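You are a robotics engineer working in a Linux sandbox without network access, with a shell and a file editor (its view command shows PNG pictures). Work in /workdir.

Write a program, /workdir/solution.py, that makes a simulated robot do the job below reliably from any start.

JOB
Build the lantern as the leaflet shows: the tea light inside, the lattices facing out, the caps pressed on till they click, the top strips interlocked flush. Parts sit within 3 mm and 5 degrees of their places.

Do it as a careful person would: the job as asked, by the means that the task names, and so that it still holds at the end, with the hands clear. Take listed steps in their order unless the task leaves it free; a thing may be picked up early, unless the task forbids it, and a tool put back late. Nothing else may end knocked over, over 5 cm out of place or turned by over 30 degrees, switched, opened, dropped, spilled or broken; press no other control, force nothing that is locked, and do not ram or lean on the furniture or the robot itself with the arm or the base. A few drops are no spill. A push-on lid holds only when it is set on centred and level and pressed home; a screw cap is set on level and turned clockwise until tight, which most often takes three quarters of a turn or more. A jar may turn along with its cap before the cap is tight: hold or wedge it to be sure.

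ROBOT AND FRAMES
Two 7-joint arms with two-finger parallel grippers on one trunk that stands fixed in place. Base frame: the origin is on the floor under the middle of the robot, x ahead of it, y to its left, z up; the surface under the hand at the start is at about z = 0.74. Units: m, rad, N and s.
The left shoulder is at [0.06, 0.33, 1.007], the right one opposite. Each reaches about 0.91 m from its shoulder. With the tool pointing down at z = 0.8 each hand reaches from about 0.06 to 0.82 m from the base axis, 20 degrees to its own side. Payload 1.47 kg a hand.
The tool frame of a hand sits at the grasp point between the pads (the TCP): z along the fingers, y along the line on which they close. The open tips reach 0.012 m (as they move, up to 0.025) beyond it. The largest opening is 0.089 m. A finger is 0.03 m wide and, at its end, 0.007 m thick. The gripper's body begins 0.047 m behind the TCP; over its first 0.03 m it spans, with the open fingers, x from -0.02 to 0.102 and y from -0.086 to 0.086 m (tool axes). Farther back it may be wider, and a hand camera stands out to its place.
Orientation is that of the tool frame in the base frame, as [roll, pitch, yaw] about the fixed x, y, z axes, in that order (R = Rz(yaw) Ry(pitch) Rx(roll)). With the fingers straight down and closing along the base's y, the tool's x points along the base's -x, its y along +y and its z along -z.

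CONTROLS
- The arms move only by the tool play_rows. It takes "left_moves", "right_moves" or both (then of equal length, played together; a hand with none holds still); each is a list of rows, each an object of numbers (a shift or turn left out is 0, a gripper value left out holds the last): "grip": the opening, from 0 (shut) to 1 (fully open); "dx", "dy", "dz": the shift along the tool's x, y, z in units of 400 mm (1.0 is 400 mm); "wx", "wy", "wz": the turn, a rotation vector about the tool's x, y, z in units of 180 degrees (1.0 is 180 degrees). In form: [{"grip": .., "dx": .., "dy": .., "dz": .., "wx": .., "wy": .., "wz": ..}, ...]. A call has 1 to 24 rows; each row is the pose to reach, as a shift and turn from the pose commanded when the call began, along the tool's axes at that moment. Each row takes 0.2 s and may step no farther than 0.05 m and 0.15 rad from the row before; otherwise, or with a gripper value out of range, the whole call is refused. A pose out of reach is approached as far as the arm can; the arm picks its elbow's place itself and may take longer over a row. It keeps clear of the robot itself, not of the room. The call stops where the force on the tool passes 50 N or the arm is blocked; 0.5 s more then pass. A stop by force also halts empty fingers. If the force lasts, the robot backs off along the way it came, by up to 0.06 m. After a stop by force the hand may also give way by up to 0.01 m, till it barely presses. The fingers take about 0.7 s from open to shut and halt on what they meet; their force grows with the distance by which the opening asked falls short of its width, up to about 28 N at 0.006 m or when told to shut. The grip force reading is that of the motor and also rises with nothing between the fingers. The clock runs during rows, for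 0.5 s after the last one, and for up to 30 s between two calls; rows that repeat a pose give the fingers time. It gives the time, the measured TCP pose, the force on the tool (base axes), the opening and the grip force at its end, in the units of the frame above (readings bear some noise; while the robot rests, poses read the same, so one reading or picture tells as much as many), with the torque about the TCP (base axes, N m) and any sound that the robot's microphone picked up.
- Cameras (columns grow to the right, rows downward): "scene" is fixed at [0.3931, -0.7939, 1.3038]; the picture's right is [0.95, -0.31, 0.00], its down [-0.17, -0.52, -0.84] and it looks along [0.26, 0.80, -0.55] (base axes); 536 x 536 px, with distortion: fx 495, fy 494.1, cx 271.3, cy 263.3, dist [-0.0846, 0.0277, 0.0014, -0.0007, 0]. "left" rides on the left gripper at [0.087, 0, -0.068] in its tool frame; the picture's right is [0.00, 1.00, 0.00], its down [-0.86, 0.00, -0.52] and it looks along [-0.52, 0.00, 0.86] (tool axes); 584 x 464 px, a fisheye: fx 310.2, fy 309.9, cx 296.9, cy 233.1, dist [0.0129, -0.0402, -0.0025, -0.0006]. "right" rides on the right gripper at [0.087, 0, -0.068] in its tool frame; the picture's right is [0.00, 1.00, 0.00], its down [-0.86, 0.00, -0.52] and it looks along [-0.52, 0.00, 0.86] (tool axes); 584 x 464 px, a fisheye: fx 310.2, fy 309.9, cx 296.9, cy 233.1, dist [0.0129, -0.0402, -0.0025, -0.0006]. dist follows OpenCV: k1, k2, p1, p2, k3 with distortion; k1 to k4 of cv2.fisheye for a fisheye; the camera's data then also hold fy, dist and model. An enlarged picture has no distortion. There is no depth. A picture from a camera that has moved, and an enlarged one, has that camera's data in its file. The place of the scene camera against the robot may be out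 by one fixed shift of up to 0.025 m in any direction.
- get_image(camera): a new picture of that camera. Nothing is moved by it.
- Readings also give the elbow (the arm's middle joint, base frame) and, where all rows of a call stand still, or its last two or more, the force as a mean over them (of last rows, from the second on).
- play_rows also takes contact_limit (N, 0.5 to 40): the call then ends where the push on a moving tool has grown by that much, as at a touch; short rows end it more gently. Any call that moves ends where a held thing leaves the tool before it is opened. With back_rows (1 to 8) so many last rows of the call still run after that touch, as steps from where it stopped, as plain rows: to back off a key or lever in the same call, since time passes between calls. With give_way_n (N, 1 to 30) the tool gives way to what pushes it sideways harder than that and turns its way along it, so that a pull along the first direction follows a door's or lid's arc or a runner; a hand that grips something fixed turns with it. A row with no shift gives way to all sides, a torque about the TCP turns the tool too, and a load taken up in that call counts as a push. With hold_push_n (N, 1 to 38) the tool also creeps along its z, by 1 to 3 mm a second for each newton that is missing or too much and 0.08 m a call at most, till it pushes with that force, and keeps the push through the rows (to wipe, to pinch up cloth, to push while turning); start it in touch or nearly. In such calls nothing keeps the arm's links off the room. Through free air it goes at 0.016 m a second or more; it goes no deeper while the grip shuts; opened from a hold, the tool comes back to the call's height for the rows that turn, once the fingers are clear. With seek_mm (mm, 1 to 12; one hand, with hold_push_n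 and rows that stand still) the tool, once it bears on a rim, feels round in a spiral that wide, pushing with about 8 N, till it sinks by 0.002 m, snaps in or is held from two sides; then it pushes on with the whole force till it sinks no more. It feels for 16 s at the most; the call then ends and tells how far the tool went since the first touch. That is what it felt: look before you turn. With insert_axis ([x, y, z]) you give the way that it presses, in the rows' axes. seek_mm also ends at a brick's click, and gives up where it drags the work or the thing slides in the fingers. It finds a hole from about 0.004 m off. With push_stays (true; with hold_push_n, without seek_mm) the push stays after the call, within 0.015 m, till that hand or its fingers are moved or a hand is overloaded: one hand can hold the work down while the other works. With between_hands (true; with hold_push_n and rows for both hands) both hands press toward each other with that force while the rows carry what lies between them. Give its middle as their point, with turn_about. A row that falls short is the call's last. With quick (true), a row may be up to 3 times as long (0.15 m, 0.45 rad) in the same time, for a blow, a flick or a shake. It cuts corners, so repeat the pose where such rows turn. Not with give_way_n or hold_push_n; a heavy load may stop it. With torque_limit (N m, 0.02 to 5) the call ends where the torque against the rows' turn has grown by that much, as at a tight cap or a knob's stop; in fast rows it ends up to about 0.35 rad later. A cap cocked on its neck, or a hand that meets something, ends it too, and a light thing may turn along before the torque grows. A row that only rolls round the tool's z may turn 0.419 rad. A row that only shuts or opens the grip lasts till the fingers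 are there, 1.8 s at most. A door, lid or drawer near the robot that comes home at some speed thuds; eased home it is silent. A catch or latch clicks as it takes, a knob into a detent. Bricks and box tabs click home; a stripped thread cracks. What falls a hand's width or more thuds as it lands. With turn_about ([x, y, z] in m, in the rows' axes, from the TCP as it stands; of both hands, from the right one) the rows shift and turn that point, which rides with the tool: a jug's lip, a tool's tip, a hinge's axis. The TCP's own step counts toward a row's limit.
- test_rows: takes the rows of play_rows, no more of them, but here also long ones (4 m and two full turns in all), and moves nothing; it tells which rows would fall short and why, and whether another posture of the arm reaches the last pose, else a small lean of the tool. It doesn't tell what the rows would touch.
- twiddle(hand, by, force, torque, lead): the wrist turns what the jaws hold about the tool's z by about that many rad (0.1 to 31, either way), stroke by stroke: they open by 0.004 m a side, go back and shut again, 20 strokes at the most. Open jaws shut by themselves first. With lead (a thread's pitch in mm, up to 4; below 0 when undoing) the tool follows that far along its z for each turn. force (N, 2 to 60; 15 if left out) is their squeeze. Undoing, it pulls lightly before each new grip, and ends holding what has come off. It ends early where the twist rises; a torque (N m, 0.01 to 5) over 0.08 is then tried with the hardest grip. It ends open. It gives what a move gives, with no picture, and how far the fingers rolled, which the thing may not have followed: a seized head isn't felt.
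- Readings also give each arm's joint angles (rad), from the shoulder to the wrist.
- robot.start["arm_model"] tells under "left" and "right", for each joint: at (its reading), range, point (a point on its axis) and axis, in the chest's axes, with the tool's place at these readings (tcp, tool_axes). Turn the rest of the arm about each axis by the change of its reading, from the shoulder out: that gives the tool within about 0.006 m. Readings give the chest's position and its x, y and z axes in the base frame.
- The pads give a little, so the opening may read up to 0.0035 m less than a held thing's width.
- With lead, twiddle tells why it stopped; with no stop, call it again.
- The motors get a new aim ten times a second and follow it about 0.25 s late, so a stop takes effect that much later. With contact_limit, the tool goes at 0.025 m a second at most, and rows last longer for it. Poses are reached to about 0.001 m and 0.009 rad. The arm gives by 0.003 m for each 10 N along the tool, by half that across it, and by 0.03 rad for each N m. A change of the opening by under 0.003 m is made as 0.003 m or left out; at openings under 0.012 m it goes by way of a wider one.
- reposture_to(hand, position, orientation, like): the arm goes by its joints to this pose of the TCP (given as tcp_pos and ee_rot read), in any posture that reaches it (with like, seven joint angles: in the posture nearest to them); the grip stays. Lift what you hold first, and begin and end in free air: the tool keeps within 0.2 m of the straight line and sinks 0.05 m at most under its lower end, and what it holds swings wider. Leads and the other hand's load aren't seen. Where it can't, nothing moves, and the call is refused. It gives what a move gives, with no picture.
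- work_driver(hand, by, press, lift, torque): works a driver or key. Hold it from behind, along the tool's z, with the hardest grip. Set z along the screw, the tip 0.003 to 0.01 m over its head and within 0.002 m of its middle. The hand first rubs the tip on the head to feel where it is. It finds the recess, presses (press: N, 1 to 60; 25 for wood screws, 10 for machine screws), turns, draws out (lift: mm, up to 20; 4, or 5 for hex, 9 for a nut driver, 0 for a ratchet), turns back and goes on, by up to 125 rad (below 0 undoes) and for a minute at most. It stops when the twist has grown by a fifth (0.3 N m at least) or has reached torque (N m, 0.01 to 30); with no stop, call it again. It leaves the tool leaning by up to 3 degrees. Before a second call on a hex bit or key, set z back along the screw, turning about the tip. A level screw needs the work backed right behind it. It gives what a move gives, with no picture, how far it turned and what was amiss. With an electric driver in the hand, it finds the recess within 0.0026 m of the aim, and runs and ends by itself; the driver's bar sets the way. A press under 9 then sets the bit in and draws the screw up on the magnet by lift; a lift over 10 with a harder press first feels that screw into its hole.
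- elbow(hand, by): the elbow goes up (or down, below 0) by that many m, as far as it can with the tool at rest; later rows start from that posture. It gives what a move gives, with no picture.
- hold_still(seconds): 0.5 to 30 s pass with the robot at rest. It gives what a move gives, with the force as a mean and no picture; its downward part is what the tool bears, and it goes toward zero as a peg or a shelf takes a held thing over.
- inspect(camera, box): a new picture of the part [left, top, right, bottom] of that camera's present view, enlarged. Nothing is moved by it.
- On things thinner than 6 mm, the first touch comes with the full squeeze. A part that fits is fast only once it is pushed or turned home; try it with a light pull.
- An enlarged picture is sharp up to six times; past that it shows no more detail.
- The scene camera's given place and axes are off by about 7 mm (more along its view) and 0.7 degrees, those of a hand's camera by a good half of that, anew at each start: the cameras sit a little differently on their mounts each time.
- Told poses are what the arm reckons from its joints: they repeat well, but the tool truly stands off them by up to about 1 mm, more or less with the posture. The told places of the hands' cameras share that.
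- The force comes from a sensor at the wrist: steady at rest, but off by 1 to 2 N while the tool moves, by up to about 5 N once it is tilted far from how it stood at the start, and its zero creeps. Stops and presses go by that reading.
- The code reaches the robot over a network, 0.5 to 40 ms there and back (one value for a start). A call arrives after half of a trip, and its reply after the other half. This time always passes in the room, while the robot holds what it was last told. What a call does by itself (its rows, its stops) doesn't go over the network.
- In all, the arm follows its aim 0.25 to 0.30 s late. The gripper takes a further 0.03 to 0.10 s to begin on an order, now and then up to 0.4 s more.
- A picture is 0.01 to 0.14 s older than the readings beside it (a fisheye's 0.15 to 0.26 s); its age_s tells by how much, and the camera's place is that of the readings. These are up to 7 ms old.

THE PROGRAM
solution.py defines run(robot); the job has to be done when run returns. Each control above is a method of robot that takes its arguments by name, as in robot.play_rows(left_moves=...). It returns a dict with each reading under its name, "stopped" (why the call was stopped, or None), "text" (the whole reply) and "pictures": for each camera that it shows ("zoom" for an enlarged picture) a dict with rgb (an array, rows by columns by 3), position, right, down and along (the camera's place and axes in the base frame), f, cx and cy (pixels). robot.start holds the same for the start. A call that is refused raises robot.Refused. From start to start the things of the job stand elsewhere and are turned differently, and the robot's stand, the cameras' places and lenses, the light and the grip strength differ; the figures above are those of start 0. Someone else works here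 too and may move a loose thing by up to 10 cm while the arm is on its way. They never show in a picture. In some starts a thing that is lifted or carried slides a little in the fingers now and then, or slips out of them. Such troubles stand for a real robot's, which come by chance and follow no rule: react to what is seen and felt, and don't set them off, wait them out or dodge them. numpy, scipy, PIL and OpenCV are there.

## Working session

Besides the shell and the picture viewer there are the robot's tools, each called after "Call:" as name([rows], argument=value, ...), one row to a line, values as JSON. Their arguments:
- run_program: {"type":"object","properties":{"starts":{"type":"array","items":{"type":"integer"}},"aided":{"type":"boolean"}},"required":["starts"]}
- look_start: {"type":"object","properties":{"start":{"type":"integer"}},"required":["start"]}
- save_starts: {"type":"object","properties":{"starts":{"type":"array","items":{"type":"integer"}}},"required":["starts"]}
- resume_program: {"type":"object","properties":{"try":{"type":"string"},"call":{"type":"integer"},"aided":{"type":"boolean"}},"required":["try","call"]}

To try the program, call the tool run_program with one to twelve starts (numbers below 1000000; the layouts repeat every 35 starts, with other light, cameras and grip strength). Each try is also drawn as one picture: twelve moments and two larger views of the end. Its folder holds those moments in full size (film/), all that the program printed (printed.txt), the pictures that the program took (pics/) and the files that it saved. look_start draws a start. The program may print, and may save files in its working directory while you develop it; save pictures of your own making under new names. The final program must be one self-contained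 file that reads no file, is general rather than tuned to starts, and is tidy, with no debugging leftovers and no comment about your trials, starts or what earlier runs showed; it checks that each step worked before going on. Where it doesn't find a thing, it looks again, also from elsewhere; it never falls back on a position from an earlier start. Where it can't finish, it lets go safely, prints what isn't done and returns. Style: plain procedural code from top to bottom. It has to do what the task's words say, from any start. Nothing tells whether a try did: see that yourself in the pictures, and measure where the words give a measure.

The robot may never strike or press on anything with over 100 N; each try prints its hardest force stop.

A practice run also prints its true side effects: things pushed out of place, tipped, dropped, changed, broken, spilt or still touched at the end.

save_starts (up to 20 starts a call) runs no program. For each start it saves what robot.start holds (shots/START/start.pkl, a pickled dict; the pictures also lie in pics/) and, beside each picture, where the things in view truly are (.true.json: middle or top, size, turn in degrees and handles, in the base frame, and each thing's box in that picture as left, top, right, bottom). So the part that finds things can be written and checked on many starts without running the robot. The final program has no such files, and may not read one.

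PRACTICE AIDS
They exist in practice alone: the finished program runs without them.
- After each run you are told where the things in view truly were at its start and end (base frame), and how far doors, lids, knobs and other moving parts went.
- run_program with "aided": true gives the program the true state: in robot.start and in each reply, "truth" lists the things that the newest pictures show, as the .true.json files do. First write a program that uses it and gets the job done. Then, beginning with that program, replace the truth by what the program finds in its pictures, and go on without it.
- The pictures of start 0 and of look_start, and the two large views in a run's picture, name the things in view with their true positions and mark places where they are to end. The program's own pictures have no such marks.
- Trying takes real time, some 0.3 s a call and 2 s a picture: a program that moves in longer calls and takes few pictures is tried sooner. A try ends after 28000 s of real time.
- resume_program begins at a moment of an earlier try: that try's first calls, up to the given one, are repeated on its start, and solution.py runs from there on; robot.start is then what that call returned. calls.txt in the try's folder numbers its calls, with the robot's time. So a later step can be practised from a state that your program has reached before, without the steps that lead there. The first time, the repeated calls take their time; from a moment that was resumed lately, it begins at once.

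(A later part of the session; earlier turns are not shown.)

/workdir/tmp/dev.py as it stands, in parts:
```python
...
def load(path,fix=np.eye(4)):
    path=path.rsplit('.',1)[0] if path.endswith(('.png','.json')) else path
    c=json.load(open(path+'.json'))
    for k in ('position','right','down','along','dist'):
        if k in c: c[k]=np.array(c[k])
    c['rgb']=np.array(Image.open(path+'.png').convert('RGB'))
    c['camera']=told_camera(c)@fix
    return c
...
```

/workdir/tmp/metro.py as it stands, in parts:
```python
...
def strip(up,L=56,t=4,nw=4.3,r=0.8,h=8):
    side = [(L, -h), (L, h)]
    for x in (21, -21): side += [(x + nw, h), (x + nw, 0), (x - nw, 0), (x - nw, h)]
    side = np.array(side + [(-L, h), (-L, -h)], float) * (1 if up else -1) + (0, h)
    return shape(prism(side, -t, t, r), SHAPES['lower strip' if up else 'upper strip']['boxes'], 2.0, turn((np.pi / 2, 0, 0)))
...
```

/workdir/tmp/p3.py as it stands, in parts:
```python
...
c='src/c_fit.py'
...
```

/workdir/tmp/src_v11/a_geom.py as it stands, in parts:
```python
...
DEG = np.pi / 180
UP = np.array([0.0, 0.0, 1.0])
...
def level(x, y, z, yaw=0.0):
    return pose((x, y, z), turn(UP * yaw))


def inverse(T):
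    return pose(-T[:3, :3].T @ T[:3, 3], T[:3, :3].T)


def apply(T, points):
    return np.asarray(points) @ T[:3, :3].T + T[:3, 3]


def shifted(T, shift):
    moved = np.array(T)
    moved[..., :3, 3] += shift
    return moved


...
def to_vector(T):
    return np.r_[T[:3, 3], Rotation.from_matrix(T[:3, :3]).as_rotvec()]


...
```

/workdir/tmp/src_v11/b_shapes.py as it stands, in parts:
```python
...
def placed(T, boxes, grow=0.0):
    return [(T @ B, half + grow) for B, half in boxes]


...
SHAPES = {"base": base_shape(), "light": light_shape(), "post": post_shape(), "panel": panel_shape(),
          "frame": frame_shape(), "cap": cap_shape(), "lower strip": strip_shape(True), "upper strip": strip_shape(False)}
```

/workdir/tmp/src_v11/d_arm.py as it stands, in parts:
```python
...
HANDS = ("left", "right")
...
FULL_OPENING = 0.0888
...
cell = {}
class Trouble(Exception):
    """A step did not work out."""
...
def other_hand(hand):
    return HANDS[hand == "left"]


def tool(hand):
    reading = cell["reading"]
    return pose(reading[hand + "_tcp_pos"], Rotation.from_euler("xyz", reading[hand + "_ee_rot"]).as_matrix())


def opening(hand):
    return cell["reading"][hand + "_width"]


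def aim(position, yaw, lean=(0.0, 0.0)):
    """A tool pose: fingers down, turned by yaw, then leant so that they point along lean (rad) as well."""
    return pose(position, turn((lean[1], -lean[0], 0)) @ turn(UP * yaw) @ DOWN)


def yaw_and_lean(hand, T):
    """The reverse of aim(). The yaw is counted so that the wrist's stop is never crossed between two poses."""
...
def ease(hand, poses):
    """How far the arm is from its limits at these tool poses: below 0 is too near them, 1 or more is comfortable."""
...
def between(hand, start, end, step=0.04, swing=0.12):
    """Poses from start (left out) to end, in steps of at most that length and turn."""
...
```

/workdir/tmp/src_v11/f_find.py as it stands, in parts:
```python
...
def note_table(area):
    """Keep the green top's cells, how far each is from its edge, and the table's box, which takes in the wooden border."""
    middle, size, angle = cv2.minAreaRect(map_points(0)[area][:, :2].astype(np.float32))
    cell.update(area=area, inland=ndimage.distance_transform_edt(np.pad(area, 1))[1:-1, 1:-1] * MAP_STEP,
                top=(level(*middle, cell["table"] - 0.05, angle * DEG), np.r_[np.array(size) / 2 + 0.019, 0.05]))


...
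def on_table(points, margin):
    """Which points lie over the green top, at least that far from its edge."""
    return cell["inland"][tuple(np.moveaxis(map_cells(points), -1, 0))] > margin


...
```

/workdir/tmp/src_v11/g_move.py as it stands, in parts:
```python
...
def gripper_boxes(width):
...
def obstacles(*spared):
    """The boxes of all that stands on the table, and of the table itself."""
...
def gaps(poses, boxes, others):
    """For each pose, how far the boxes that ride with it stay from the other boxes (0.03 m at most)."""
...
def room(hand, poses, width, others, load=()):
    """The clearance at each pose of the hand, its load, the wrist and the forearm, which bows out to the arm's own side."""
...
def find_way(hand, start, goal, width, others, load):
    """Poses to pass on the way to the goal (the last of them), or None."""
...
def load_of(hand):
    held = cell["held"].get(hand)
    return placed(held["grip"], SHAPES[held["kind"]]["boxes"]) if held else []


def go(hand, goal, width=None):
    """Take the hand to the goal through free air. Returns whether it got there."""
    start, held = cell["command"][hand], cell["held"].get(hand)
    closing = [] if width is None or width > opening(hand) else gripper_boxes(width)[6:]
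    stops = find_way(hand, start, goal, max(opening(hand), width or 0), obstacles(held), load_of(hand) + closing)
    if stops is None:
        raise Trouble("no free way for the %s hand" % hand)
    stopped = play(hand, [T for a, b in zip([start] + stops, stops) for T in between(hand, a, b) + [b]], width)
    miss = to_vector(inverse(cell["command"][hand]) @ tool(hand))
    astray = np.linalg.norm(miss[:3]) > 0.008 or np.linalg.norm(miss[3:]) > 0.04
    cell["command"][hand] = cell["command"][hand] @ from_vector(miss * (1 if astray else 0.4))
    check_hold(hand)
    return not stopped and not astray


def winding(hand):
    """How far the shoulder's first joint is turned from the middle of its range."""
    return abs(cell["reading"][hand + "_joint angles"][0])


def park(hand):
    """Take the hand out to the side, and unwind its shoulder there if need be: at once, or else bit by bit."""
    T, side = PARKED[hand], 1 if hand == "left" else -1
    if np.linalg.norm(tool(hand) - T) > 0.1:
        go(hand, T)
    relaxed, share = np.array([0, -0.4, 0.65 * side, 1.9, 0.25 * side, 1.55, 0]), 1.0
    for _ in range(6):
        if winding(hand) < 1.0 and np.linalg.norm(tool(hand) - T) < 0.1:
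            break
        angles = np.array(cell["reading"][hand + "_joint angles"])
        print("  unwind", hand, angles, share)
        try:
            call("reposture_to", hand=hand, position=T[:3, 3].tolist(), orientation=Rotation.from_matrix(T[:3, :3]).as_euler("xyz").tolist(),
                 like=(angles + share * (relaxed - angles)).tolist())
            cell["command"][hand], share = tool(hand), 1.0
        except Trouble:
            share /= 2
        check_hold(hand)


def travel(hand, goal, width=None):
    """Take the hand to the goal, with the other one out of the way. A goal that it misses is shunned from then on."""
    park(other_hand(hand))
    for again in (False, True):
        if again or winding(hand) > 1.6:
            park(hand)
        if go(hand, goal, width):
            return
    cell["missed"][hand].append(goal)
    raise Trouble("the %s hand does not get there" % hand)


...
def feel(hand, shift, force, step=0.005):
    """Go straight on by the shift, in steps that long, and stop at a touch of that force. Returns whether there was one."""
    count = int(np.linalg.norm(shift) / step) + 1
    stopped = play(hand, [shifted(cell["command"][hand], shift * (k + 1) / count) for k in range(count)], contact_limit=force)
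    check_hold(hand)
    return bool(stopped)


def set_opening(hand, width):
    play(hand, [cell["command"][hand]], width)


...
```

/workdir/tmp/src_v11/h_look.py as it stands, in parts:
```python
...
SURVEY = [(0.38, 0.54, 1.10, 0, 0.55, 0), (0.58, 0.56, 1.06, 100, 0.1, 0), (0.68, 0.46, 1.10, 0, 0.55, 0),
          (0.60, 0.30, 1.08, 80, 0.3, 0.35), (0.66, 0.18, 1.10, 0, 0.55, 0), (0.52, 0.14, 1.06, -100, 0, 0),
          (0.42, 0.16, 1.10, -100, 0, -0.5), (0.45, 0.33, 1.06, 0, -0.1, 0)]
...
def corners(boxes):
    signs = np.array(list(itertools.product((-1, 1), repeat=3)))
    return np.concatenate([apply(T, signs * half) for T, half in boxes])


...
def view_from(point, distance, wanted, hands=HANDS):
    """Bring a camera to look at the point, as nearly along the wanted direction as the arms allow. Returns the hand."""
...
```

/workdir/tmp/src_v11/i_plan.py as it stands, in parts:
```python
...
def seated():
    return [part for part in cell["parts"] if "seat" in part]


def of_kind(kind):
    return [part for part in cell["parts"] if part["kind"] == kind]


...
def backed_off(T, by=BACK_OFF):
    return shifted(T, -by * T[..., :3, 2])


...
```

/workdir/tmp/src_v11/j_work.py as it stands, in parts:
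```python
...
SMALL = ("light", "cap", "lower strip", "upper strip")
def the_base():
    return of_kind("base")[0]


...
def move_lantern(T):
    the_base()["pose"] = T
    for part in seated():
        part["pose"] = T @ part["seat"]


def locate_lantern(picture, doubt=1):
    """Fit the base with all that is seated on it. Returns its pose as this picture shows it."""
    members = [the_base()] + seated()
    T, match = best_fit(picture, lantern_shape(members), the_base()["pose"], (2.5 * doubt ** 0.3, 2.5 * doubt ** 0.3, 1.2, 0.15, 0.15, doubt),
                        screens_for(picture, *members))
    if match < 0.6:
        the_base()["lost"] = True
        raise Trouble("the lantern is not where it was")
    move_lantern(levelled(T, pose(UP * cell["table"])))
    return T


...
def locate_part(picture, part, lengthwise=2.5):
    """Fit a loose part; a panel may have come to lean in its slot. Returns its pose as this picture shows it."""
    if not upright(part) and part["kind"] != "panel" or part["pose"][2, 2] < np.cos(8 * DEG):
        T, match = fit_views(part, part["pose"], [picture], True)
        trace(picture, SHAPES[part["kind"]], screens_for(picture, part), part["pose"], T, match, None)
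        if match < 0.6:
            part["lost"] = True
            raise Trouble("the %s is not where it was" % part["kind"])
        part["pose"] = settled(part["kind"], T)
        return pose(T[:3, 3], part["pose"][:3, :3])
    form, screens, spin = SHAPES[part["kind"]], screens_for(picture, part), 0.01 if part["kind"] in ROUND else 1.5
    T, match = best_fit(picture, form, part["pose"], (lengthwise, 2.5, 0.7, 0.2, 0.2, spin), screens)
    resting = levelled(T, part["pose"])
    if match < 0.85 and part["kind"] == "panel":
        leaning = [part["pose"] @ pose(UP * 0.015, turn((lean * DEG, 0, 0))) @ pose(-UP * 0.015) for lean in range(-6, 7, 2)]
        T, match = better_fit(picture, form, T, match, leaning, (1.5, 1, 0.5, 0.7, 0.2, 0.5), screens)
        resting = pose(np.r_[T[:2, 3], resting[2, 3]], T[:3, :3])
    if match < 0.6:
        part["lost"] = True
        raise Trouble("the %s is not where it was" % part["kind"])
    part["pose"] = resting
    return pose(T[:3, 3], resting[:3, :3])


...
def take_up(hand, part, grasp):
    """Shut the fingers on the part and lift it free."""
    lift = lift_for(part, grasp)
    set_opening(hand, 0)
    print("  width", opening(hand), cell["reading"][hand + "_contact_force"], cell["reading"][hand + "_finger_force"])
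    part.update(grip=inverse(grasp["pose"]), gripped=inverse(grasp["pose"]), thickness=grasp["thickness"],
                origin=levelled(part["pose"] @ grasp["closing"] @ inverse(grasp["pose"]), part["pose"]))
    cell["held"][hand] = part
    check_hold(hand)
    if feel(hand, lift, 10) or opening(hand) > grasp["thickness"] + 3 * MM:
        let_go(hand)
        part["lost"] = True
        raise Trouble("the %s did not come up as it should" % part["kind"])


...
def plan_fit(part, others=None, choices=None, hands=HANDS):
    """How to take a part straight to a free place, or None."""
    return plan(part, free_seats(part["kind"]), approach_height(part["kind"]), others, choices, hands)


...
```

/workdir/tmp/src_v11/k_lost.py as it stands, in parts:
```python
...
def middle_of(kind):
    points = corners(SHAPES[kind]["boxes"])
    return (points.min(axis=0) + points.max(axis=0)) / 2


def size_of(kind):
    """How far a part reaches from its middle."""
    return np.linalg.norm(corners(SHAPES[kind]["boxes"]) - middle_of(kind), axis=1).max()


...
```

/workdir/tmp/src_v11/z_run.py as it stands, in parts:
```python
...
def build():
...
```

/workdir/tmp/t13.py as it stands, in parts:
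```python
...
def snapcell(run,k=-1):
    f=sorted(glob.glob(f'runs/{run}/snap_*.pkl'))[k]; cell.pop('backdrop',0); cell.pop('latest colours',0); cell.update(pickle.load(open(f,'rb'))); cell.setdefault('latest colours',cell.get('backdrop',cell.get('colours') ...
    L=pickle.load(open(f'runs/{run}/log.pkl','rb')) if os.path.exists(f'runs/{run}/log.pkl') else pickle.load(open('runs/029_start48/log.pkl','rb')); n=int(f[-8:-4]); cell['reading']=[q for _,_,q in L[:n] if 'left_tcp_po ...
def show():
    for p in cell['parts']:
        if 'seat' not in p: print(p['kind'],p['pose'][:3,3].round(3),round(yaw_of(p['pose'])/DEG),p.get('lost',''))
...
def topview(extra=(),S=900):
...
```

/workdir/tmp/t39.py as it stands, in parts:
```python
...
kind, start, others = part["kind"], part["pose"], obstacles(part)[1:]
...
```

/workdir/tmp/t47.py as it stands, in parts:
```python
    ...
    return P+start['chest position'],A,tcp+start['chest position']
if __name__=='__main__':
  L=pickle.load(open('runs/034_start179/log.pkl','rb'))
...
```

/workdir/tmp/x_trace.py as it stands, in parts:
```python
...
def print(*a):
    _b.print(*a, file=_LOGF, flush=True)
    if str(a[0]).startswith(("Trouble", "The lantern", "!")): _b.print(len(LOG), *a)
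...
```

```bash
cd /workdir && tail -14 runs/058_start525019/calls.txt | tr '\n' ';' && ls runs/058_start525019/pics | tail -6 && sed -n 120,190p src/i_plan.py && bash tmp/build.sh tmp/x_main.py tmp/x_trace.py tmp/x_log.py
```

```text
347 584.3 s play_rows;348 585.9 s play_rows;349 591.3 s play_rows;350 592.5 s play_rows;351 592.5 s inspect;352 596.9 s play_rows;353 596.9 s inspect;354 602.0 s play_rows;355 602.0 s inspect;356 606.4 s play_rows;357 606.4 s inspect;358 611.0 s play_rows;359 611.0 s inspect;360 619.6 s play_rows;396_zoom.json
396_zoom.png
398_zoom.json
398_zoom.png
400_zoom.json
400_zoom.png
        closing = grasp["pose"] @ pose(UP * 0.015, turn((roll * DEG, 0, 0))) @ pose(-UP * 0.015)
        if grasp["cost"] < 0.35 and gaps([closing, backed_off(closing, 0.02)], gripper_boxes(0.05), SHAPES[kind]["boxes"]).min() > 4 * MM:
            choices.append(dict(grasp, closing=closing, width=0.05, cost=grasp["cost"] + 1))
    return choices


# For each kind, in m: how far it rises to come free where it stood, and how far it sinks into its place.
LIFT = {"post": 0.022, "panel": 0.022}
SINK = {"light": 0.006, "post": 0.013, "panel": 0.125, "frame": 0.025, "cap": 0.011, "lower strip": 0.008, "upper strip": 0.016}
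HOVER, BACK_OFF, SPARE = 0.012, 0.04, 0.007


def approach_height(kind):
    """How high over its place a part arrives; a panel has to clear the posts' pins as well."""
    return SINK[kind] + HOVER + (0.023 if kind == "panel" else 0)


def backed_off(T, by=BACK_OFF):
    return shifted(T, -by * T[..., :3, 2])


def clear_to_grip(hand, T, grasp, width, others, rise):
    """Whether the fingers, open that far, get to the pose and away, and the shut ones get that far up from it."""
    return (room(hand, [backed_off(T, BACK_OFF * f) for f in (0, 0.25, 0.5, 0.75, 1)], width, others).min() > 1.5 * MM
            and room(hand, [shifted(T, UP * rise * f) for f in (0.3, 0.6, 1)], grasp["thickness"], others).min() > 1.5 * MM)


def clear_to_turn(part, grasp, others):
    """Whether the part has room to turn as the fingers shut on it."""
    swing = to_vector(grasp["closing"] @ inverse(grasp["pose"]))
    clear = gaps([part["pose"] @ from_vector(f * swing) for f in np.linspace(0, 1, 5)], SHAPES[part["kind"]]["boxes"], others[1:])
    return clear[0] < 0 or clear.min() > min(clear[0], 6 * MM) - 1 * MM


def workable(poses, width):
    """Whether the fingers point downward at these poses, and the gripper stays above the table unless it is beyond its edge."""
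    middles, halves = np.array([(T[:3, 3], half) for T, half in gripper_boxes(width)]).transpose(1, 2, 0)
    lowest = (poses[:, 2, :3] @ middles - abs(poses[:, 2, :3]) @ halves).min(axis=1) + poses[:, 2, 3]
    return (poses[:, 2, 2] < -0.45) & ((lowest > cell["table"] + 1.5 * MM) | ~on_table(poses[:, :3, 3], 0))


def plan(part, targets, rise, others=None, choices=None, hands=HANDS):
    """The best hand, grasp and target (its number) for taking the part to one of the target poses, or None."""
    patience = 40 if choices else 2000
    choices, lift = choices or grasps(part["kind"]), LIFT.get(part["kind"], 0.01)
    picks = part["pose"] @ np.array([grasp["closing"] for grasp in choices])
    usable = workable(picks, choices[0]["thickness"])
    choices, picks = list(itertools.compress(choices, usable)), picks[usable]
    if not choices:
        return None
    puts = np.array(targets)[:, None] @ np.array([grasp["pose"] for grasp in choices])
    t, g = np.nonzero([workable(put, choices[0]["thickness"]) for put in puts])
    costs, options = np.array([grasp["cost"] for grasp in choices]), []
    for hand in hands:
        at_pick = np.min([ease(hand, T) for T in (picks, backed_off(picks), shifted(picks, UP * lift))], axis=0)[g]
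        at_put = np.min([ease(hand, T) for T in (puts[t, g], backed_off(puts[t, g]), shifted(puts[t, g], UP * rise))], axis=0)
        scores = 0.6 * np.minimum(at_pick, 0.4) + 0.6 * np.minimum(at_put, 0.6) + 0.02 * np.minimum(at_put + at_pick, 3) - costs[g]
        options += [(scores[k], hand, g[k], t[k]) for k in np.flatnonzero(np.minimum(at_pick, at_put) > 0)]
    others, can_pick, misses = others or obstacles(part), {}, 0
    for score, hand, g, t in sorted(options, reverse=True):
        grasp = choices[g]
        if (hand, g) not in can_pick:
            can_pick[hand, g] = clear_to_grip(hand, picks[g], grasp, grasp["width"], others, lift) and clear_to_turn(part, grasp, others)
        if can_pick[hand, g] and clear_to_grip(hand, puts[t, g], grasp, grasp["thickness"] + 2 * SPARE, others, rise):
            return dict(hand=hand, grasp=grasp, target=t, score=score)
        misses += can_pick[hand, g]
        if misses > patience:
            break
    return None
```

View /workdir/runs/058_start525019/film.png

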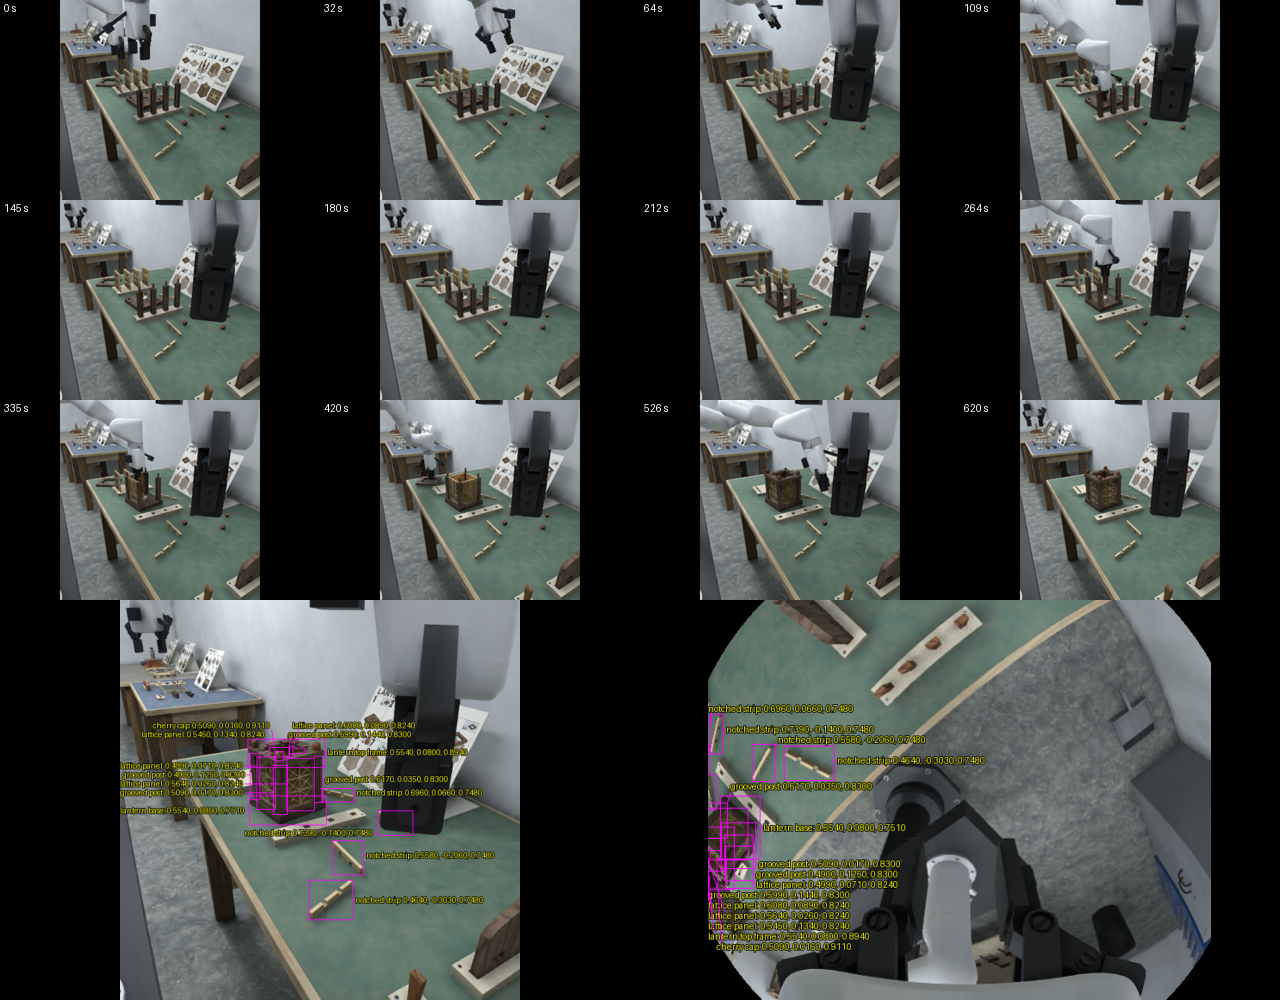

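Call:
run_program(starts=[525019])

```text
start 525019: the program ran to its end; ended at 631 s after 363 calls; force stops 0; side effects: none; picture: runs/059_start525019/film.png
truly, at the start (base frame, m): lantern base middle [0.563, 0.086, 0.751], turned -81.0 degrees; battery tea light middle [0.735, 0.239, 0.76], turned -144.0 degrees; grooved post middle [0.47, -0.07, 0.826], turned -180.0 degrees; lattice panel middle [0.48, 0.28, 0.806], turned -90.0 degrees; notched strip middle [0.464, -0.303, 0.748], turned 19.0 degrees; grooved post middle [0.535, -0.07, 0.826], turned 90.0 degrees; lattice panel middle [0.54, 0.28, 0.806], turned -90.0 degrees; notched strip middle [0.696, 0.066, 0.748], turned 121.0 degrees; grooved post middle [0.6, -0.07, 0.826], turned 90.0 degrees; lattice panel middle [0.6, 0.28, 0.806], turned -90.0 degrees; notched strip middle [0.558, -0.206, 0.748], turned -92.0 degrees; grooved post middle [0.665, -0.07, 0.826], turned -180.0 degrees; lattice panel middle [0.66, 0.28, 0.806], turned -90.0 degrees; notched strip middle [0.739, -0.14, 0.748], turned -83.0 degrees; lantern top frame middle [0.473, 0.46, 0.747], turned 146.0 degrees; cherry cap middle [0.84, -0.241, 0.749], turned 121.0 degrees
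truly, at the end (base frame, m): lantern base middle [0.553, 0.081, 0.751], turned -81.0 degrees; battery tea light middle [0.553, 0.081, 0.776], turned -165.0 degrees; grooved post middle [0.599, 0.144, 0.83], turned -171.0 degrees; lattice panel middle [0.608, 0.089, 0.824], turned 99.0 degrees; notched strip middle [0.464, -0.303, 0.748], turned 19.0 degrees; grooved post middle [0.617, 0.035, 0.83], turned 99.0 degrees; lattice panel middle [0.563, 0.026, 0.824], turned 9.0 degrees; notched strip middle [0.696, 0.066, 0.748], turned 121.0 degrees; grooved post middle [0.508, 0.017, 0.83], turned 9.0 degrees; lattice panel middle [0.545, 0.135, 0.824], turned -171.0 degrees; notched strip middle [0.558, -0.206, 0.748], turned -92.0 degrees; grooved post middle [0.49, 0.126, 0.83], turned -81.0 degrees; lattice panel middle [0.499, 0.072, 0.824], turned -81.0 degrees; notched strip middle [0.739, -0.14, 0.748], turned -83.0 degrees; lantern top frame middle [0.554, 0.08, 0.894], turned -171.0 degrees; cherry cap middle [0.508, 0.017, 0.911], turned 68.0 degrees
354 Trouble: no free way for the left hand
356 Trouble: no free way for the left hand
358 Trouble: no free way for the left hand
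360 Trouble: no free way for the left hand
362 Trouble: no free way for the left hand
362 The lantern is not finished: gave up on fit next
```

```bash
cd /workdir && cp tmp/final_054.py solution.py && tail -32 runs/059_start525019/trace.txt | cut -c1-160; ls runs/059_start525019/snap* | tail -4; sed -n 1,40p tmp/t13.py; cat tmp/dev.py | head -30; cat tmp/x_resume.py tmp/x_one.py tmp/r1.py
```

```text
    #69 lantern m=0.85 [-0.61 -0.16  0.15  0.09  0.08  0.14]
    #69 lantern m=0.93 [ 0.11 -0.08  0.02  0.02  0.11  0.01]
  press 0.2 5.1 snap
  press 0.3 10.1 None
  press 0.3 13.9 None
  press -0.1 18.7 None
  press -0.2 22.8 None
== call 351 step t=597 wall=587
    #70 lower_strip m=0.95 [-1.25 -0.21 -1.09 -0.07  0.   -0.17]
  side lower strip 59
Trouble: no free way for the left hand
== call 354 step t=604 wall=596
    #71 lower_strip m=0.94 [ 0.48 -0.56 -0.3  -0.04  0.02 -0.08]
  side lower strip 85
Trouble: no free way for the left hand
== call 356 step t=609 wall=602
    #72 lower_strip m=0.94 [-0.41  0.08 -0.03 -0.02 -0.    0.02]
  side lower strip 110
Trouble: no free way for the left hand
== call 358 step t=614 wall=609
    #73 lower_strip m=0.95 [ 0.28  0.09 -0.15 -0.04  0.03 -0.  ]
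  side lower strip 137
Trouble: no free way for the left hand
== call 360 step t=618 wall=616
    #74 lower_strip m=0.94 [ 0.22  0.27  0.12 -0.03  0.02 -0.02]
  side lower strip 162
Trouble: no free way for the left hand
The lantern is not finished: gave up on fit next
Not fitted: lower strip, upper strip
Caps not pressed home: 0
RSS 240
WALL {'play_rows': 501, 'get_image': 11, 'inspect': 44}
runs/059_start525019/snap_0354.pkl
runs/059_start525019/snap_0356.pkl
runs/059_start525019/snap_0358.pkl
runs/059_start525019/snap_0360.pkl
exec(open('tmp/dev.py').read())
import glob,sys
def snapcell(run,k=-1):
    f=sorted(glob.glob(f'runs/{run}/snap_*.pkl'))[k]; cell.pop('backdrop',0); cell.pop('latest colours',0); cell.update(pickle.load(open(f,'rb'))); cell.setdefault('latest colours',cell.get('backdrop',cell.get('colours'))); cell['leaflet']=[B for B in cell['fixtures'] if abs(B[1][1]-0.212)<1e-6]; cell.setdefault('missed',{h:[] for h in HANDS}); 'area' in cell and note_table(cell['area'])
    L=pickle.load(open(f'runs/{run}/log.pkl','rb')) if os.path.exists(f'runs/{run}/log.pkl') else pickle.load(open('runs/029_start48/log.pkl','rb')); n=int(f[-8:-4]); cell['reading']=[q for _,_,q in L[:n] if 'left_tcp_pos' in q][-1]; return L
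def show():
    for p in cell['parts']:
        if 'seat' not in p: print(p['kind'],p['pose'][:3,3].round(3),round(yaw_of(p['pose'])/DEG),p.get('lost',''))
def survey_of(run,first=True):
    """survey pictures of a run with the cameras fixed as in its first snapshot"""
    snapcell(run,1); fs=[f for f in sorted(glob.glob(f'runs/{run}/pics/*.png')) if f.endswith(('left.png','right.png')) and not os.path.basename(f).startswith('000')]
    fs=fs[:16] if first else fs[-16:]
    return [load(f,cell['camera_fix']['left' if 'left' in os.path.basename(f) else 'right']) for f in fs]
def topview(extra=(),S=900):
    im=np.zeros((int(0.8*S),int(1.3*S),3),np.uint8)
    def px(p): return np.round(np.c_[(0.75-p[:,1])*S,(1.0-p[:,0])*S]).astype(np.int32)
    g=map_points(0)[cell['area']][:,:2]; cv2.fillConvexPoly(im,cv2.convexHull(px(g)),(40,70,50))
    def draw(B,c): cv2.polylines(im,[cv2.convexHull(px(corners([B])))],True,c,1,cv2.LINE_AA)
    for B in cell['fixtures']: draw(B,(200,200,200))
    for p in cell['parts']:
        for B in solid(p): draw(B,(255,160,60) if 'seat' not in p else (120,160,255))
    for B,c in extra: draw(B,c)
    return im
import sys, json, glob, os, time, pickle
sys.path.insert(0,'/workdir/tmp')
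from mont import mont
from PIL import Image
for _f in sorted(glob.glob('/workdir/src/*.py')): exec(compile(open(_f).read(),_f,'exec'))
np.set_printoptions(precision=2,suppress=True,linewidth=170)
def load(path,fix=np.eye(4)):
    path=path.rsplit('.',1)[0] if path.endswith(('.png','.json')) else path
    c=json.load(open(path+'.json'))
    for k in ('position','right','down','along','dist'):
        if k in c: c[k]=np.array(c[k])
    c['rgb']=np.array(Image.open(path+'.png').convert('RGB'))
    c['camera']=told_camera(c)@fix
    return c
def overlay(pic,items,scale=1,gain=1.4,crop=None):
    im=cv2.resize(np.clip(pic['rgb']*gain,0,255).astype(np.uint8),None,fx=scale,fy=scale,interpolation=cv2.INTER_CUBIC)
    cols=[(255,0,0),(0,255,255),(255,255,0),(255,0,255),(0,255,0),(80,80,255)]
    allp=[]
    for k,it in enumerate(items):
        form,T=it[:2]; scr=it[2] if len(it)>2 else ()
        p,n,w=visible_edges(pic,SHAPES[form] if isinstance(form,str) else form,T,scr)
        if not len(p): continue
        uv=(project(pic,apply(T,p))+0.5)*scale-0.5; allp.append(uv)
        for u in uv: cv2.circle(im,(int(u[0]*16),int(u[1]*16)),14,cols[k%6],-1,cv2.LINE_AA,4)
    if crop and allp:
        a=np.concatenate(allp); lo=np.maximum(a.min(0)-crop,0).astype(int); hi=(a.max(0)+crop).astype(int); im=im[lo[1]:hi[1],lo[0]:hi[0]]
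    return np.ascontiguousarray(im)

def restore(robot, run, k=-1):
    import glob
    f = sorted(glob.glob("/workdir/runs/%s/snap_*.pkl" % run))[k] if k < 0 else "/workdir/runs/%s/snap_%04d.pkl" % (run, k)
    cell.update(pickle.load(open(f, "rb")))
    cell.update(robot=robot, reading=robot.start); cell.setdefault("backdrop", cell.get("colours")); note_table(cell["area"]); cell["leaflet"] = [B for B in cell["fixtures"] if abs(B[1][1] - 0.212) < 1e-6]; cell.setdefault("missed", {h: [] for h in HANDS})
    r = call("hold_still", seconds=0.5)
    for h in HANDS: cell["command"][h] = tool(h)
def say(*a): print("!", *a)
def F(h): return np.array(cell["reading"][h + "_contact_force"])
def true(name, near_xy, camera="scene"):
    r = call("get_image", camera=camera)
    c = [t for t in r["truth"] if name in t["name"]]
    t = min(c, key=lambda t: np.linalg.norm(np.array(t["centre"][:2]) - near_xy)); say(t["centre"], t["yaw"], t["tilt"], t["foot_top_z"]); return t

def recover_one(robot, run, k, kind="panel", steps=8):
    restore(robot, run, k)
    P = [p for p in cell["parts"] if p.get("lost") is False and "seat" not in p and p["kind"] == kind][0]
    def step():
        advance(P) or (drag_to_edge(P) if kind == "panel" else drag_clear(P))
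    try:
        for _ in range(steps):
            if "seat" not in P: attempt(step)
    except Trouble as t: say(t)
    say("seated" if "seat" in P else "not seated")
_set_opening = set_opening
def set_opening(hand, width):
    slanted = width == CAGE or abs(opening(hand) - CAGE) < 0.002
    if slanted: call("get_image", camera=hand)
    _set_opening(hand, width)
    if slanted: call("get_image", camera=hand); call("get_image", camera="scene")
def run(robot):
    recover_one(robot, "043_start317", 477, "cap", 10)
```

```bash
cd /workdir && cat > tmp/t60.py <<'E'
exec(open('tmp/t13.py').read())
snapcell('059_start525019',-1); show()
part=[p for p in of_kind('lower strip') if 'seat' not in p]; part=max(part,key=lambda p:p['pose'][0,3])
t=time.time(); c=plan_fit(part); print(time.time()-t, c['hand'],c['score'],c['grasp']['cost'],c['grasp']['width'])
h=c['hand']; goal=backed_off(part['pose']@c['grasp']['closing']); start=cell['command'][h]
y,l=yaw_and_lean(h,goal); print(goal[:3,3],y/DEG,l/DEG,'start',start[:3,3],yaw_and_lean(h,start)[0]/DEG, opening(h))
oth=obstacles()
for w in (c['grasp']['width'],FULL_OPENING):
    print(w,'room',room(h,[goal],w,oth)*1000,[round(room(h,[shifted(goal,UP*z)],w,oth)[0]*1000,1) for z in np.arange(0,0.25,0.02)])
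    print('   back',[round(room(h,[backed_off(goal,z)],w,oth)[0]*1000,1) for z in np.arange(0,0.25,0.02)])
    t=time.time(); print('  way',find_way(h,start,goal,w,oth,[]) is not None,time.time()-t)
print('ease',ease(h,np.array([shifted(goal,UP*z) for z in np.arange(0,0.25,0.02)])))
print('ease back',ease(h,np.array([backed_off(goal,z) for z in np.arange(0,0.25,0.02)])))
Image.fromarray(topview([(B,(255,0,0)) for B in placed(goal,gripper_boxes(0.03))],700)).save('tmp/top.png')
E
python tmp/t60.py
```

```text
base [0.55 0.08 0.74] 9 
upper strip [ 0.56 -0.21  0.74] -90 
lower strip [0.69 0.07 0.74] -59 
upper strip [ 0.74 -0.14  0.74] -83 
lower strip [ 0.46 -0.3   0.74] 19 
0.03389096260070801 left 0.6541835924355893 0.0 0.022
[0.7  0.07 0.81] 120.51976719290202 [0. 0.] start [0.71 0.12 0.83] 149.8926861416975 0.0885
0.022 room [5.46] [np.float64(5.5), np.float64(7.0), np.float64(8.7), np.float64(8.7), np.float64(9.7), np.float64(15.7), np.float64(30.0), np.float64(30.0), np.float64(30.0), np.float64(30.0), np.float64(30.0), np.float64(30.0), np.float64(30.0)]
   back [np.float64(5.5), np.float64(7.0), np.float64(8.7), np.float64(8.7), np.float64(9.7), np.float64(15.7), np.float64(30.0), np.float64(30.0), np.float64(30.0), np.float64(30.0), np.float64(30.0), np.float64(30.0), np.float64(30.0)]
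  way True 0.029822587966918945
0.0888 room [-13.01] [np.float64(-13.0), np.float64(-18.2), np.float64(-17.8), np.float64(-8.3), np.float64(0.4), np.float64(8.3), np.float64(14.4), np.float64(23.0), np.float64(30.0), np.float64(30.0), np.float64(30.0), np.float64(30.0), np.float64(30.0)]
   back [np.float64(-13.0), np.float64(-18.2), np.float64(-17.8), np.float64(-8.3), np.float64(0.4), np.float64(8.3), np.float64(14.4), np.float64(23.0), np.float64(30.0), np.float64(30.0), np.float64(30.0), np.float64(30.0), np.float64(30.0)]
  way False 2.5020766258239746
ease [ 0.48  0.45  0.4   0.35  0.29  0.21  0.13  0.04 -0.07 -0.18 -0.3  -0.43 -0.57]
ease back [ 0.48  0.45  0.4   0.35  0.29  0.21  0.13  0.04 -0.07 -0.18 -0.3  -0.43 -0.57]
```

View /workdir/tmp/top.png

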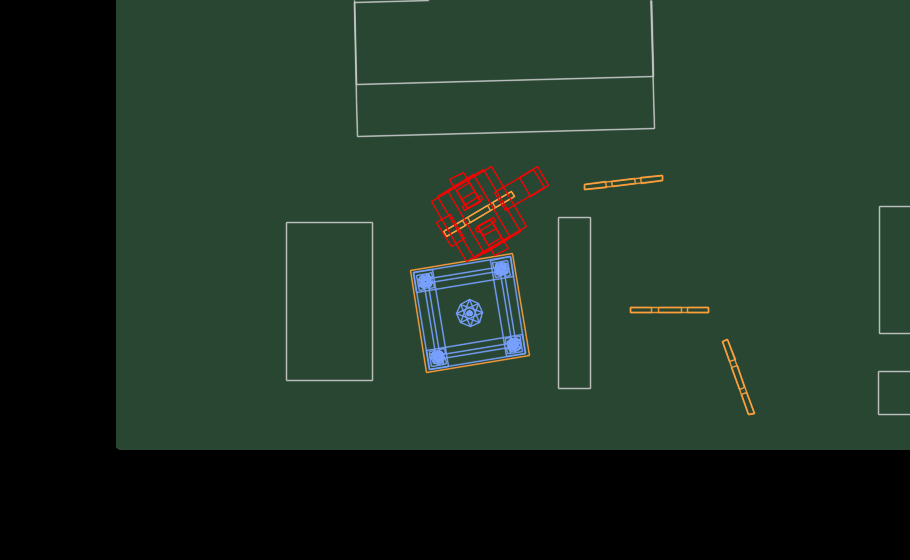

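```bash
cd /workdir && grep -n "[^_a-z]go(\|travel(" src/*.py | cut -c1-190; nproc; free -g | head -2; for d in runs/0[3-5]*_start*; do s=${d##*start}; [ $(ls $d/snap_*.pkl 2>/dev/null | wc -l) -gt 3 ] && echo -n "$((s%35)):${d#runs/} "; done | tr ' ' '\n' | sort -n | awk -F: '{a[$1]=$2} END{for(k=0;k<35;k++) printf "%s:%s ", k, a[k]}'; cat tmp/x_main.py | head -40
```

```text
src/g_move.py:100:def go(hand, goal, width=None):
src/g_move.py:124:        go(hand, T)
src/g_move.py:140:def travel(hand, goal, width=None):
src/g_move.py:146:        if go(hand, goal, width):
src/h_look.py:42:            travel(hand, aim((x, 0.065 + side * (y - 0.065), z), np.pi + side * yaw * DEG, (lean_x, side * lean_y)), FULL_OPENING)
src/h_look.py:246:            travel(hand, T, FULL_OPENING)
src/j_work.py:117:    travel(hand, backed_off(planned @ grasp["closing"]), grasp["width"])
src/j_work.py:203:    travel(hand, shifted(the_base()["pose"] @ seat, UP * approach_height(kind)) @ inverse(part["grip"]))
src/j_work.py:270:    travel(hand, shifted(spot, UP * HOVER) @ inverse(part["grip"]))
src/j_work.py:284:    travel(hand, shifted(part["origin"], UP * rise) @ inverse(part["grip"]))
src/j_work.py:408:    travel(hand, shifted(T, UP * 0.025), 0)
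src/j_work.py:474:    travel(hand, shifted(T, UP * BACK_OFF), 0)
src/l_right.py:207:    travel(hand, shifted(poses[0], UP * 0.03), 0)
2
               total        used        free      shared  buff/cache   available
Mem:               3           0           3           0           0           3
0:035_start210 1:053_start386 2:052_start352 3:052_start353 4:057_start350004 5:057_start425 6:053_start391 7:052_start357 8:057_start630008 9:053_start394 10:053_start395 11:043_start326 12:053_start397 13:043_start328 14:043_start329 15:043_start330 16:043_start331 17:043_start332 18:053_start403 19:059_start525019 20:043_start335 21:052_start336 22:053_start407 23:053_start408 24:052_start339 25:053_start410 26:052_start341 27:053_start412 28:052_start343 29: 30: 31:052_start346 32:052_start347 33: 34:053_start419 
import pickle, time as _t
_T0 = _t.time()
def snap(name):
    pickle.dump({k: v for k, v in cell.items() if k not in ("robot", "reading")}, open("snap_%04d.pkl" % len(LOG), "wb"))
    print("== call", len(LOG), name, "t=%.0f" % cell["reading"]["time_s"], "wall=%.0f" % (_t.time() - _T0))
_tidy_up = tidy_up
def tidy_up():
    snap("step")
    _tidy_up()
```

```bash
cd /workdir && python - <<'E'
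p='src/g_move.py'; s=open(p).read()
old=s[s.index('def go(hand, goal, width=None):'):s.index('    miss = to_vector(inverse(cell["command"][hand]) @ tool(hand))')]
new='''def way_to(hand, goal, width=None):
    """A free way for the hand and its load while the fingers go to that opening, or None."""
    closing = [] if width is None or width > opening(hand) else gripper_boxes(width)[6:]
    return find_way(hand, cell["command"][hand], goal, max(opening(hand), width or 0), obstacles(cell["held"].get(hand)), load_of(hand) + closing)


def follow(hand, stops, width=None):
    """Take the hand along a way. Returns whether it got to its end."""
    stopped = play(hand, [T for a, b in zip([cell["command"][hand]] + stops, stops) for T in between(hand, a, b) + [b]], width)
'''
s=s.replace(old,new)
s=s.replace('''    if np.linalg.norm(tool(hand) - T) > 0.1:
        go(hand, T)
''','''    if np.linalg.norm(tool(hand) - T) > 0.1:
        stops = way_to(hand, T)
        if stops is None:
            raise Trouble("no free way for the %s hand" % hand)
        follow(hand, stops)
''')
old=s[s.index('def travel(hand, goal, width=None):'):s.index('    cell["missed"][hand].append(goal)')]
new='''def travel(hand, goal, width=None):
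    """Take the hand to the goal, with the other one out of the way. A goal that it misses is shunned from then on.
    The fingers go to that opening under way; in the open, if they have no room for it here; at once, if they are too wide for the goal."""
    park(other_hand(hand))
    for again in (False, True):
        if again or winding(hand) > 1.6 or width is not None and room(hand, [cell["command"][hand]], width, obstacles())[0] < 0:
            park(hand)
        if width is not None and width < opening(hand) - 0.003 and room(hand, [goal], opening(hand), obstacles())[0] < 0.01:
            set_opening(hand, width)
        stops = way_to(hand, goal, width)
        if stops is None:
            break
        if follow(hand, stops, width):
            return
'''
s=s.replace(old,new)
open(p,'w').write(s)
E
cat > tmp/mock.py <<'E'
"""Kinematic stand-in for the robot: runs the planning code on saved layouts with random changes. usage: mock.py srcdir first last"""
import sys, glob, pickle, time, os, io, contextlib, traceback
os.environ["OMP_NUM_THREADS"]=os.environ["OPENBLAS_NUM_THREADS"]="1"
for _f in sorted(glob.glob(sys.argv[1]+'/*.py')): exec(compile(open(_f).read(),_f,'exec'))
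np.set_printoptions(precision=3,suppress=True,linewidth=170)
RUNS={}
for d in sorted(glob.glob('/workdir/runs/0[3-9]*_start*')):
    S=sorted(glob.glob(d+'/snap_*.pkl'))
    if len(S)>3 and int(S[0][-8:-4])<10: RUNS[int(d.split('start')[-1])%35]=S
M={}
def note(*a): M['notes'].append(' '.join(map(str,a)))
def print(*a):
    if a and str(a[0]).startswith(('Trouble','The lantern is not')): note(*a,'@',M.get('where',''))
def put(hand,T,w):
    r=cell['reading']; r[hand+'_tcp_pos']=T[:3,3].copy(); r[hand+'_ee_rot']=Rotation.from_matrix(T[:3,:3]).as_euler('xyz'); r[hand+'_width']=w; cell['command'][hand]=T
def play(hand,poses,width=None,**o):
    w0=opening(hand); w1=w0 if width is None else max(width,M['block'])
    caller=sys._getframe(1).f_code.co_name
    if caller in ('go','follow') and hand not in cell['held']:
        P=[cell['command'][hand]]+list(poses); oth=obstacles()
        for k in range(1,len(P)):
            for lag in (0.0,0.35):
                w=w0+np.clip(w1-w0,*(np.array([-1,1])*0.127*max(0.2*k+0.2-lag,0)))
                if k<8 and abs(w1-w0)>0.003:
                    g=gaps([P[k]],gripper_boxes(w),oth)[0]
                    if g<-0.001: note('HIT',round(g*1000,1),'row',k,'w',round(w0,3),round(w1,3),sys._getframe(3).f_code.co_name); break
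    put(hand,poses[-1],w1); M['rows']+=len(poses); M['calls']+=1
    if o.get('contact_limit')==18: cell['snaps']+=1
    return None
def winding(hand): return 0
def look(hand,points): return dict(tool=tool(hand))
def moved(part):
    if M['victim'] is not part: return False
    M['victim']=None; r=M['r']
    for _ in range(200):
        a=r.uniform(0,7); T=shifted(part['pose'],r.uniform(0.03,0.1)*np.array([np.cos(a),np.sin(a),0]))@level(0,0,0,r.uniform(-0.5,0.5))
        B=SHAPES[part['kind']]['boxes']; mem=[part]+(seated() if part['kind']=='base' else [])
        if on_table(corners(placed(T,B)),0.01).all() and gaps([T],B,obstacles(*mem)[1:])[0]>0.006:
            note('moved',part['kind'],part['pose'][:2,3],T[:2,3])
            if part['kind']=='base': move_lantern(T)
            part.update(pose=T,lost=True); return True
    return False
def locate_lantern(picture,doubt=1):
    if moved(the_base()): raise Trouble('the lantern is not where it was')
    if doubt>1:
        r=M['r']
        for _ in range(50):
            T=shifted(the_base()['pose'],np.r_[r.normal(0,0.002,2),0])@level(0,0,0,r.normal(0,6)*DEG)
            if gaps([T],SHAPES['base']['boxes'],obstacles(the_base(),*seated())[1:])[0]>0: move_lantern(T); break
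    return the_base()['pose']
def locate_place(picture,kind,seat): return locate_lantern(picture)@seat
def locate_held(picture,hand): p=cell['held'][hand]; p['pose']=tool(hand)@p['grip']
def locate_part(picture,part,lengthwise=2.5):
    if moved(part): raise Trouble('the %s is not where it was'%part['kind'])
    return part['pose']
def tell_notches(part,pictures): return False
def check_seat(hand,part,seat): part['pose']=the_base()['pose']@seat
def examine(part): pass
def find_again():
    for hand,side in (('right',-1),('left',1)):
        for x,y,z,yaw,lx,ly in SURVEY[:1]+SURVEY[-1:]: travel(hand,aim((x,0.065+side*(y-0.065),z),np.pi+side*yaw*DEG,(lx,side*ly)),FULL_OPENING)
    for p in cell['parts']:
        if p.get('lost'):
            p['lost']=False
            if p['kind']!='base':
                n=0
                for way in np.arange(4)*np.pi/2+2:
                    try: view_from(apply(p['pose'],middle_of(p['kind'])),0.2+0.6*size_of(p['kind']),(0.6*np.cos(way),0.6*np.sin(way),-1)); n+=1
                    except Trouble as t: note('view',t)
_take_up,_let_go,_fit_next=take_up,let_go,fit_next
def take_up(hand,part,grasp): M['block']=grasp['thickness']; _take_up(hand,part,grasp)
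def let_go(hand): M['block']=0; _let_go(hand)
def fit_next(kind): M['where']=kind; _fit_next(kind)
def take_stock(): pass
def drag_clear(part): note('DRAG',part['kind'],part['pose'][:2,3],the_base()['pose'][:2,3]); return False
def one(seed):
    lay=sorted(RUNS)[seed%len(RUNS)]; r=np.random.default_rng(seed); cell.clear()
    for f in RUNS[lay][1:]:
        cell.update(pickle.load(open(f,'rb')))
        if 'colours' in cell: break
    cell['leaflet']=[B for B in cell['fixtures'] if abs(B[1][1]-0.212)<1e-6]; cell['missed']={h:[] for h in HANDS}; note_table(cell['area'])
    cell['reading']={'stopped':None}
    shift=np.r_[r.normal(0,0.006,2),0]
    for h in HANDS:
        put(h,cell['command'][h],FULL_OPENING); cell['reading'].update({h+'_contact_force':[0,0,30],h+'_finger_force':0,h+'_joint angles':[0]*7})
    for p in cell['parts']:
        p['pose']=shifted(p['pose'],np.r_[r.normal(0,0.001,2),0])
    M.update(notes=[],block=0,rows=0,calls=0,r=r,where='base')
    C=[p for p in cell['parts'] if p['kind'] in SMALL]+of_kind('frame')+of_kind('light')+3*of_kind('base')
    M['victim']=C[r.integers(len(C))] if seed%5 else None
    t=time.time(); ok=True
    try: build()
    except Trouble as e: ok=False; note('GAVE UP',e)
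    except Exception: ok=False; note(traceback.format_exc()[-400:])
    if not ok: pickle.dump(dict(cell),open('/workdir/tmp/mock_%d.pkl'%seed,'wb'))
    sys.stdout.write('%d L%d %s rows %d calls %d cpu %.0f | %s\n'%(seed,lay,'ok' if ok else 'FAIL',M['rows'],M['calls'],time.time()-t,' | '.join(M['notes']))); sys.stdout.flush()
if __name__=='__main__':
    for seed in (range(int(sys.argv[2]),int(sys.argv[3])) if len(sys.argv)==4 else map(int,sys.argv[2].split(','))): one(seed)
E
(timeout 300 python tmp/mock.py tmp/src_v11 15 22 > tmp/m_old.txt 2>&1 &) ; timeout 300 python tmp/mock.py src 15 22 > tmp/m_new.txt 2>&1; sleep 5; cut -c1-300 tmp/m_old.txt tmp/m_new.txt
```

```text
15 L15 ok rows 1758 calls 239 cpu 4 | 
16 L16 ok rows 2242 calls 277 cpu 8 | moved base [0.602 0.189] [0.562 0.222] | Trouble: the lantern is not where it was @ base
17 L17 ok rows 2267 calls 278 cpu 8 | moved frame [0.651 0.565] [0.702 0.567] | Trouble: the frame is not where it was @ frame
18 L18 ok rows 2292 calls 275 cpu 7 | moved cap [ 0.577 -0.044] [ 0.593 -0.121] | Trouble: the cap is not where it was @ cap
19 L19 FAIL rows 1641 calls 213 cpu 20 | moved cap [ 0.748 -0.305] [ 0.719 -0.318] | Trouble: the cap is not where it was @ cap | Trouble: no free way for the left hand @ lower strip | Trouble: no free way for the left hand @ lower strip | Trouble: no free way for the left hand @ lower strip | Troub
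15 L15 ok rows 1790 calls 240 cpu 4 | 
16 L16 ok rows 2261 calls 280 cpu 9 | moved base [0.602 0.189] [0.562 0.222] | Trouble: the lantern is not where it was @ base
17 L17 ok rows 2288 calls 280 cpu 8 | moved frame [0.651 0.565] [0.702 0.567] | Trouble: the frame is not where it was @ frame
18 L18 ok rows 2307 calls 276 cpu 7 | moved cap [ 0.577 -0.044] [ 0.593 -0.121] | Trouble: the cap is not where it was @ cap
19 L19 ok rows 2024 calls 259 cpu 6 | moved cap [ 0.748 -0.305] [ 0.719 -0.318] | Trouble: the cap is not where it was @ cap
20 L20 ok rows 2088 calls 269 cpu 8 | 
21 L21 ok rows 2197 calls 269 cpu 6 | moved upper strip [ 0.724 -0.21 ] [ 0.705 -0.307] | Trouble: the upper strip is not where it was @ upper strip
```

```bash
cd /workdir && pkill -f mock.py; rm -rf tmp/src_m && cp -r src tmp/src_m && (python tmp/mock.py tmp/src_m 0 320 > tmp/m_a.txt 2>&1 & python tmp/mock.py tmp/src_m 320 640 > tmp/m_b.txt 2>&1; wait)
```

```text
Still running in the background as job /tmp/bash_jobs.1000/e1f197e5838a (pid 27774).
```

```bash
cd /workdir && cat > tmp/msum.py <<'E'
import sys,re,collections
L=[l.rstrip() for f in sys.argv[1:] for l in open(f) if re.match(r'\d+ L',l)]
print(len(L),'runs;',sum(' FAIL ' in l for l in L),'fail')
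for l in L:
    notes=[n for n in l.split(' | ')[1:] if n.strip() and 'is not where it was' not in n]
    odd=[n for n in notes if not n.startswith('moved')]
    if odd:
        c=collections.Counter(notes); print(' '.join(l.split()[:3]),' | '.join(n+(' x%d'%k if k>1 else '') for n,k in c.items())[:330])
E
python tmp/msum.py tmp/m_a.txt tmp/m_b.txt | head -60
```

```text
246 runs; 2 fail
59 L27 FAIL moved lower strip [0.493 0.095] [0.464 0.129] | Trouble: no way to move the lower strip @ base x4 | GAVE UP gave up on set base
417 L1 FAIL moved cap [ 0.826 -0.204] [ 0.921 -0.18 ] | DRAG cap [ 0.921 -0.18 ] [0.528 0.182] x5 | Trouble: the fingers get no hold of the cap @ cap x5 | GAVE UP gave up on fit next
```

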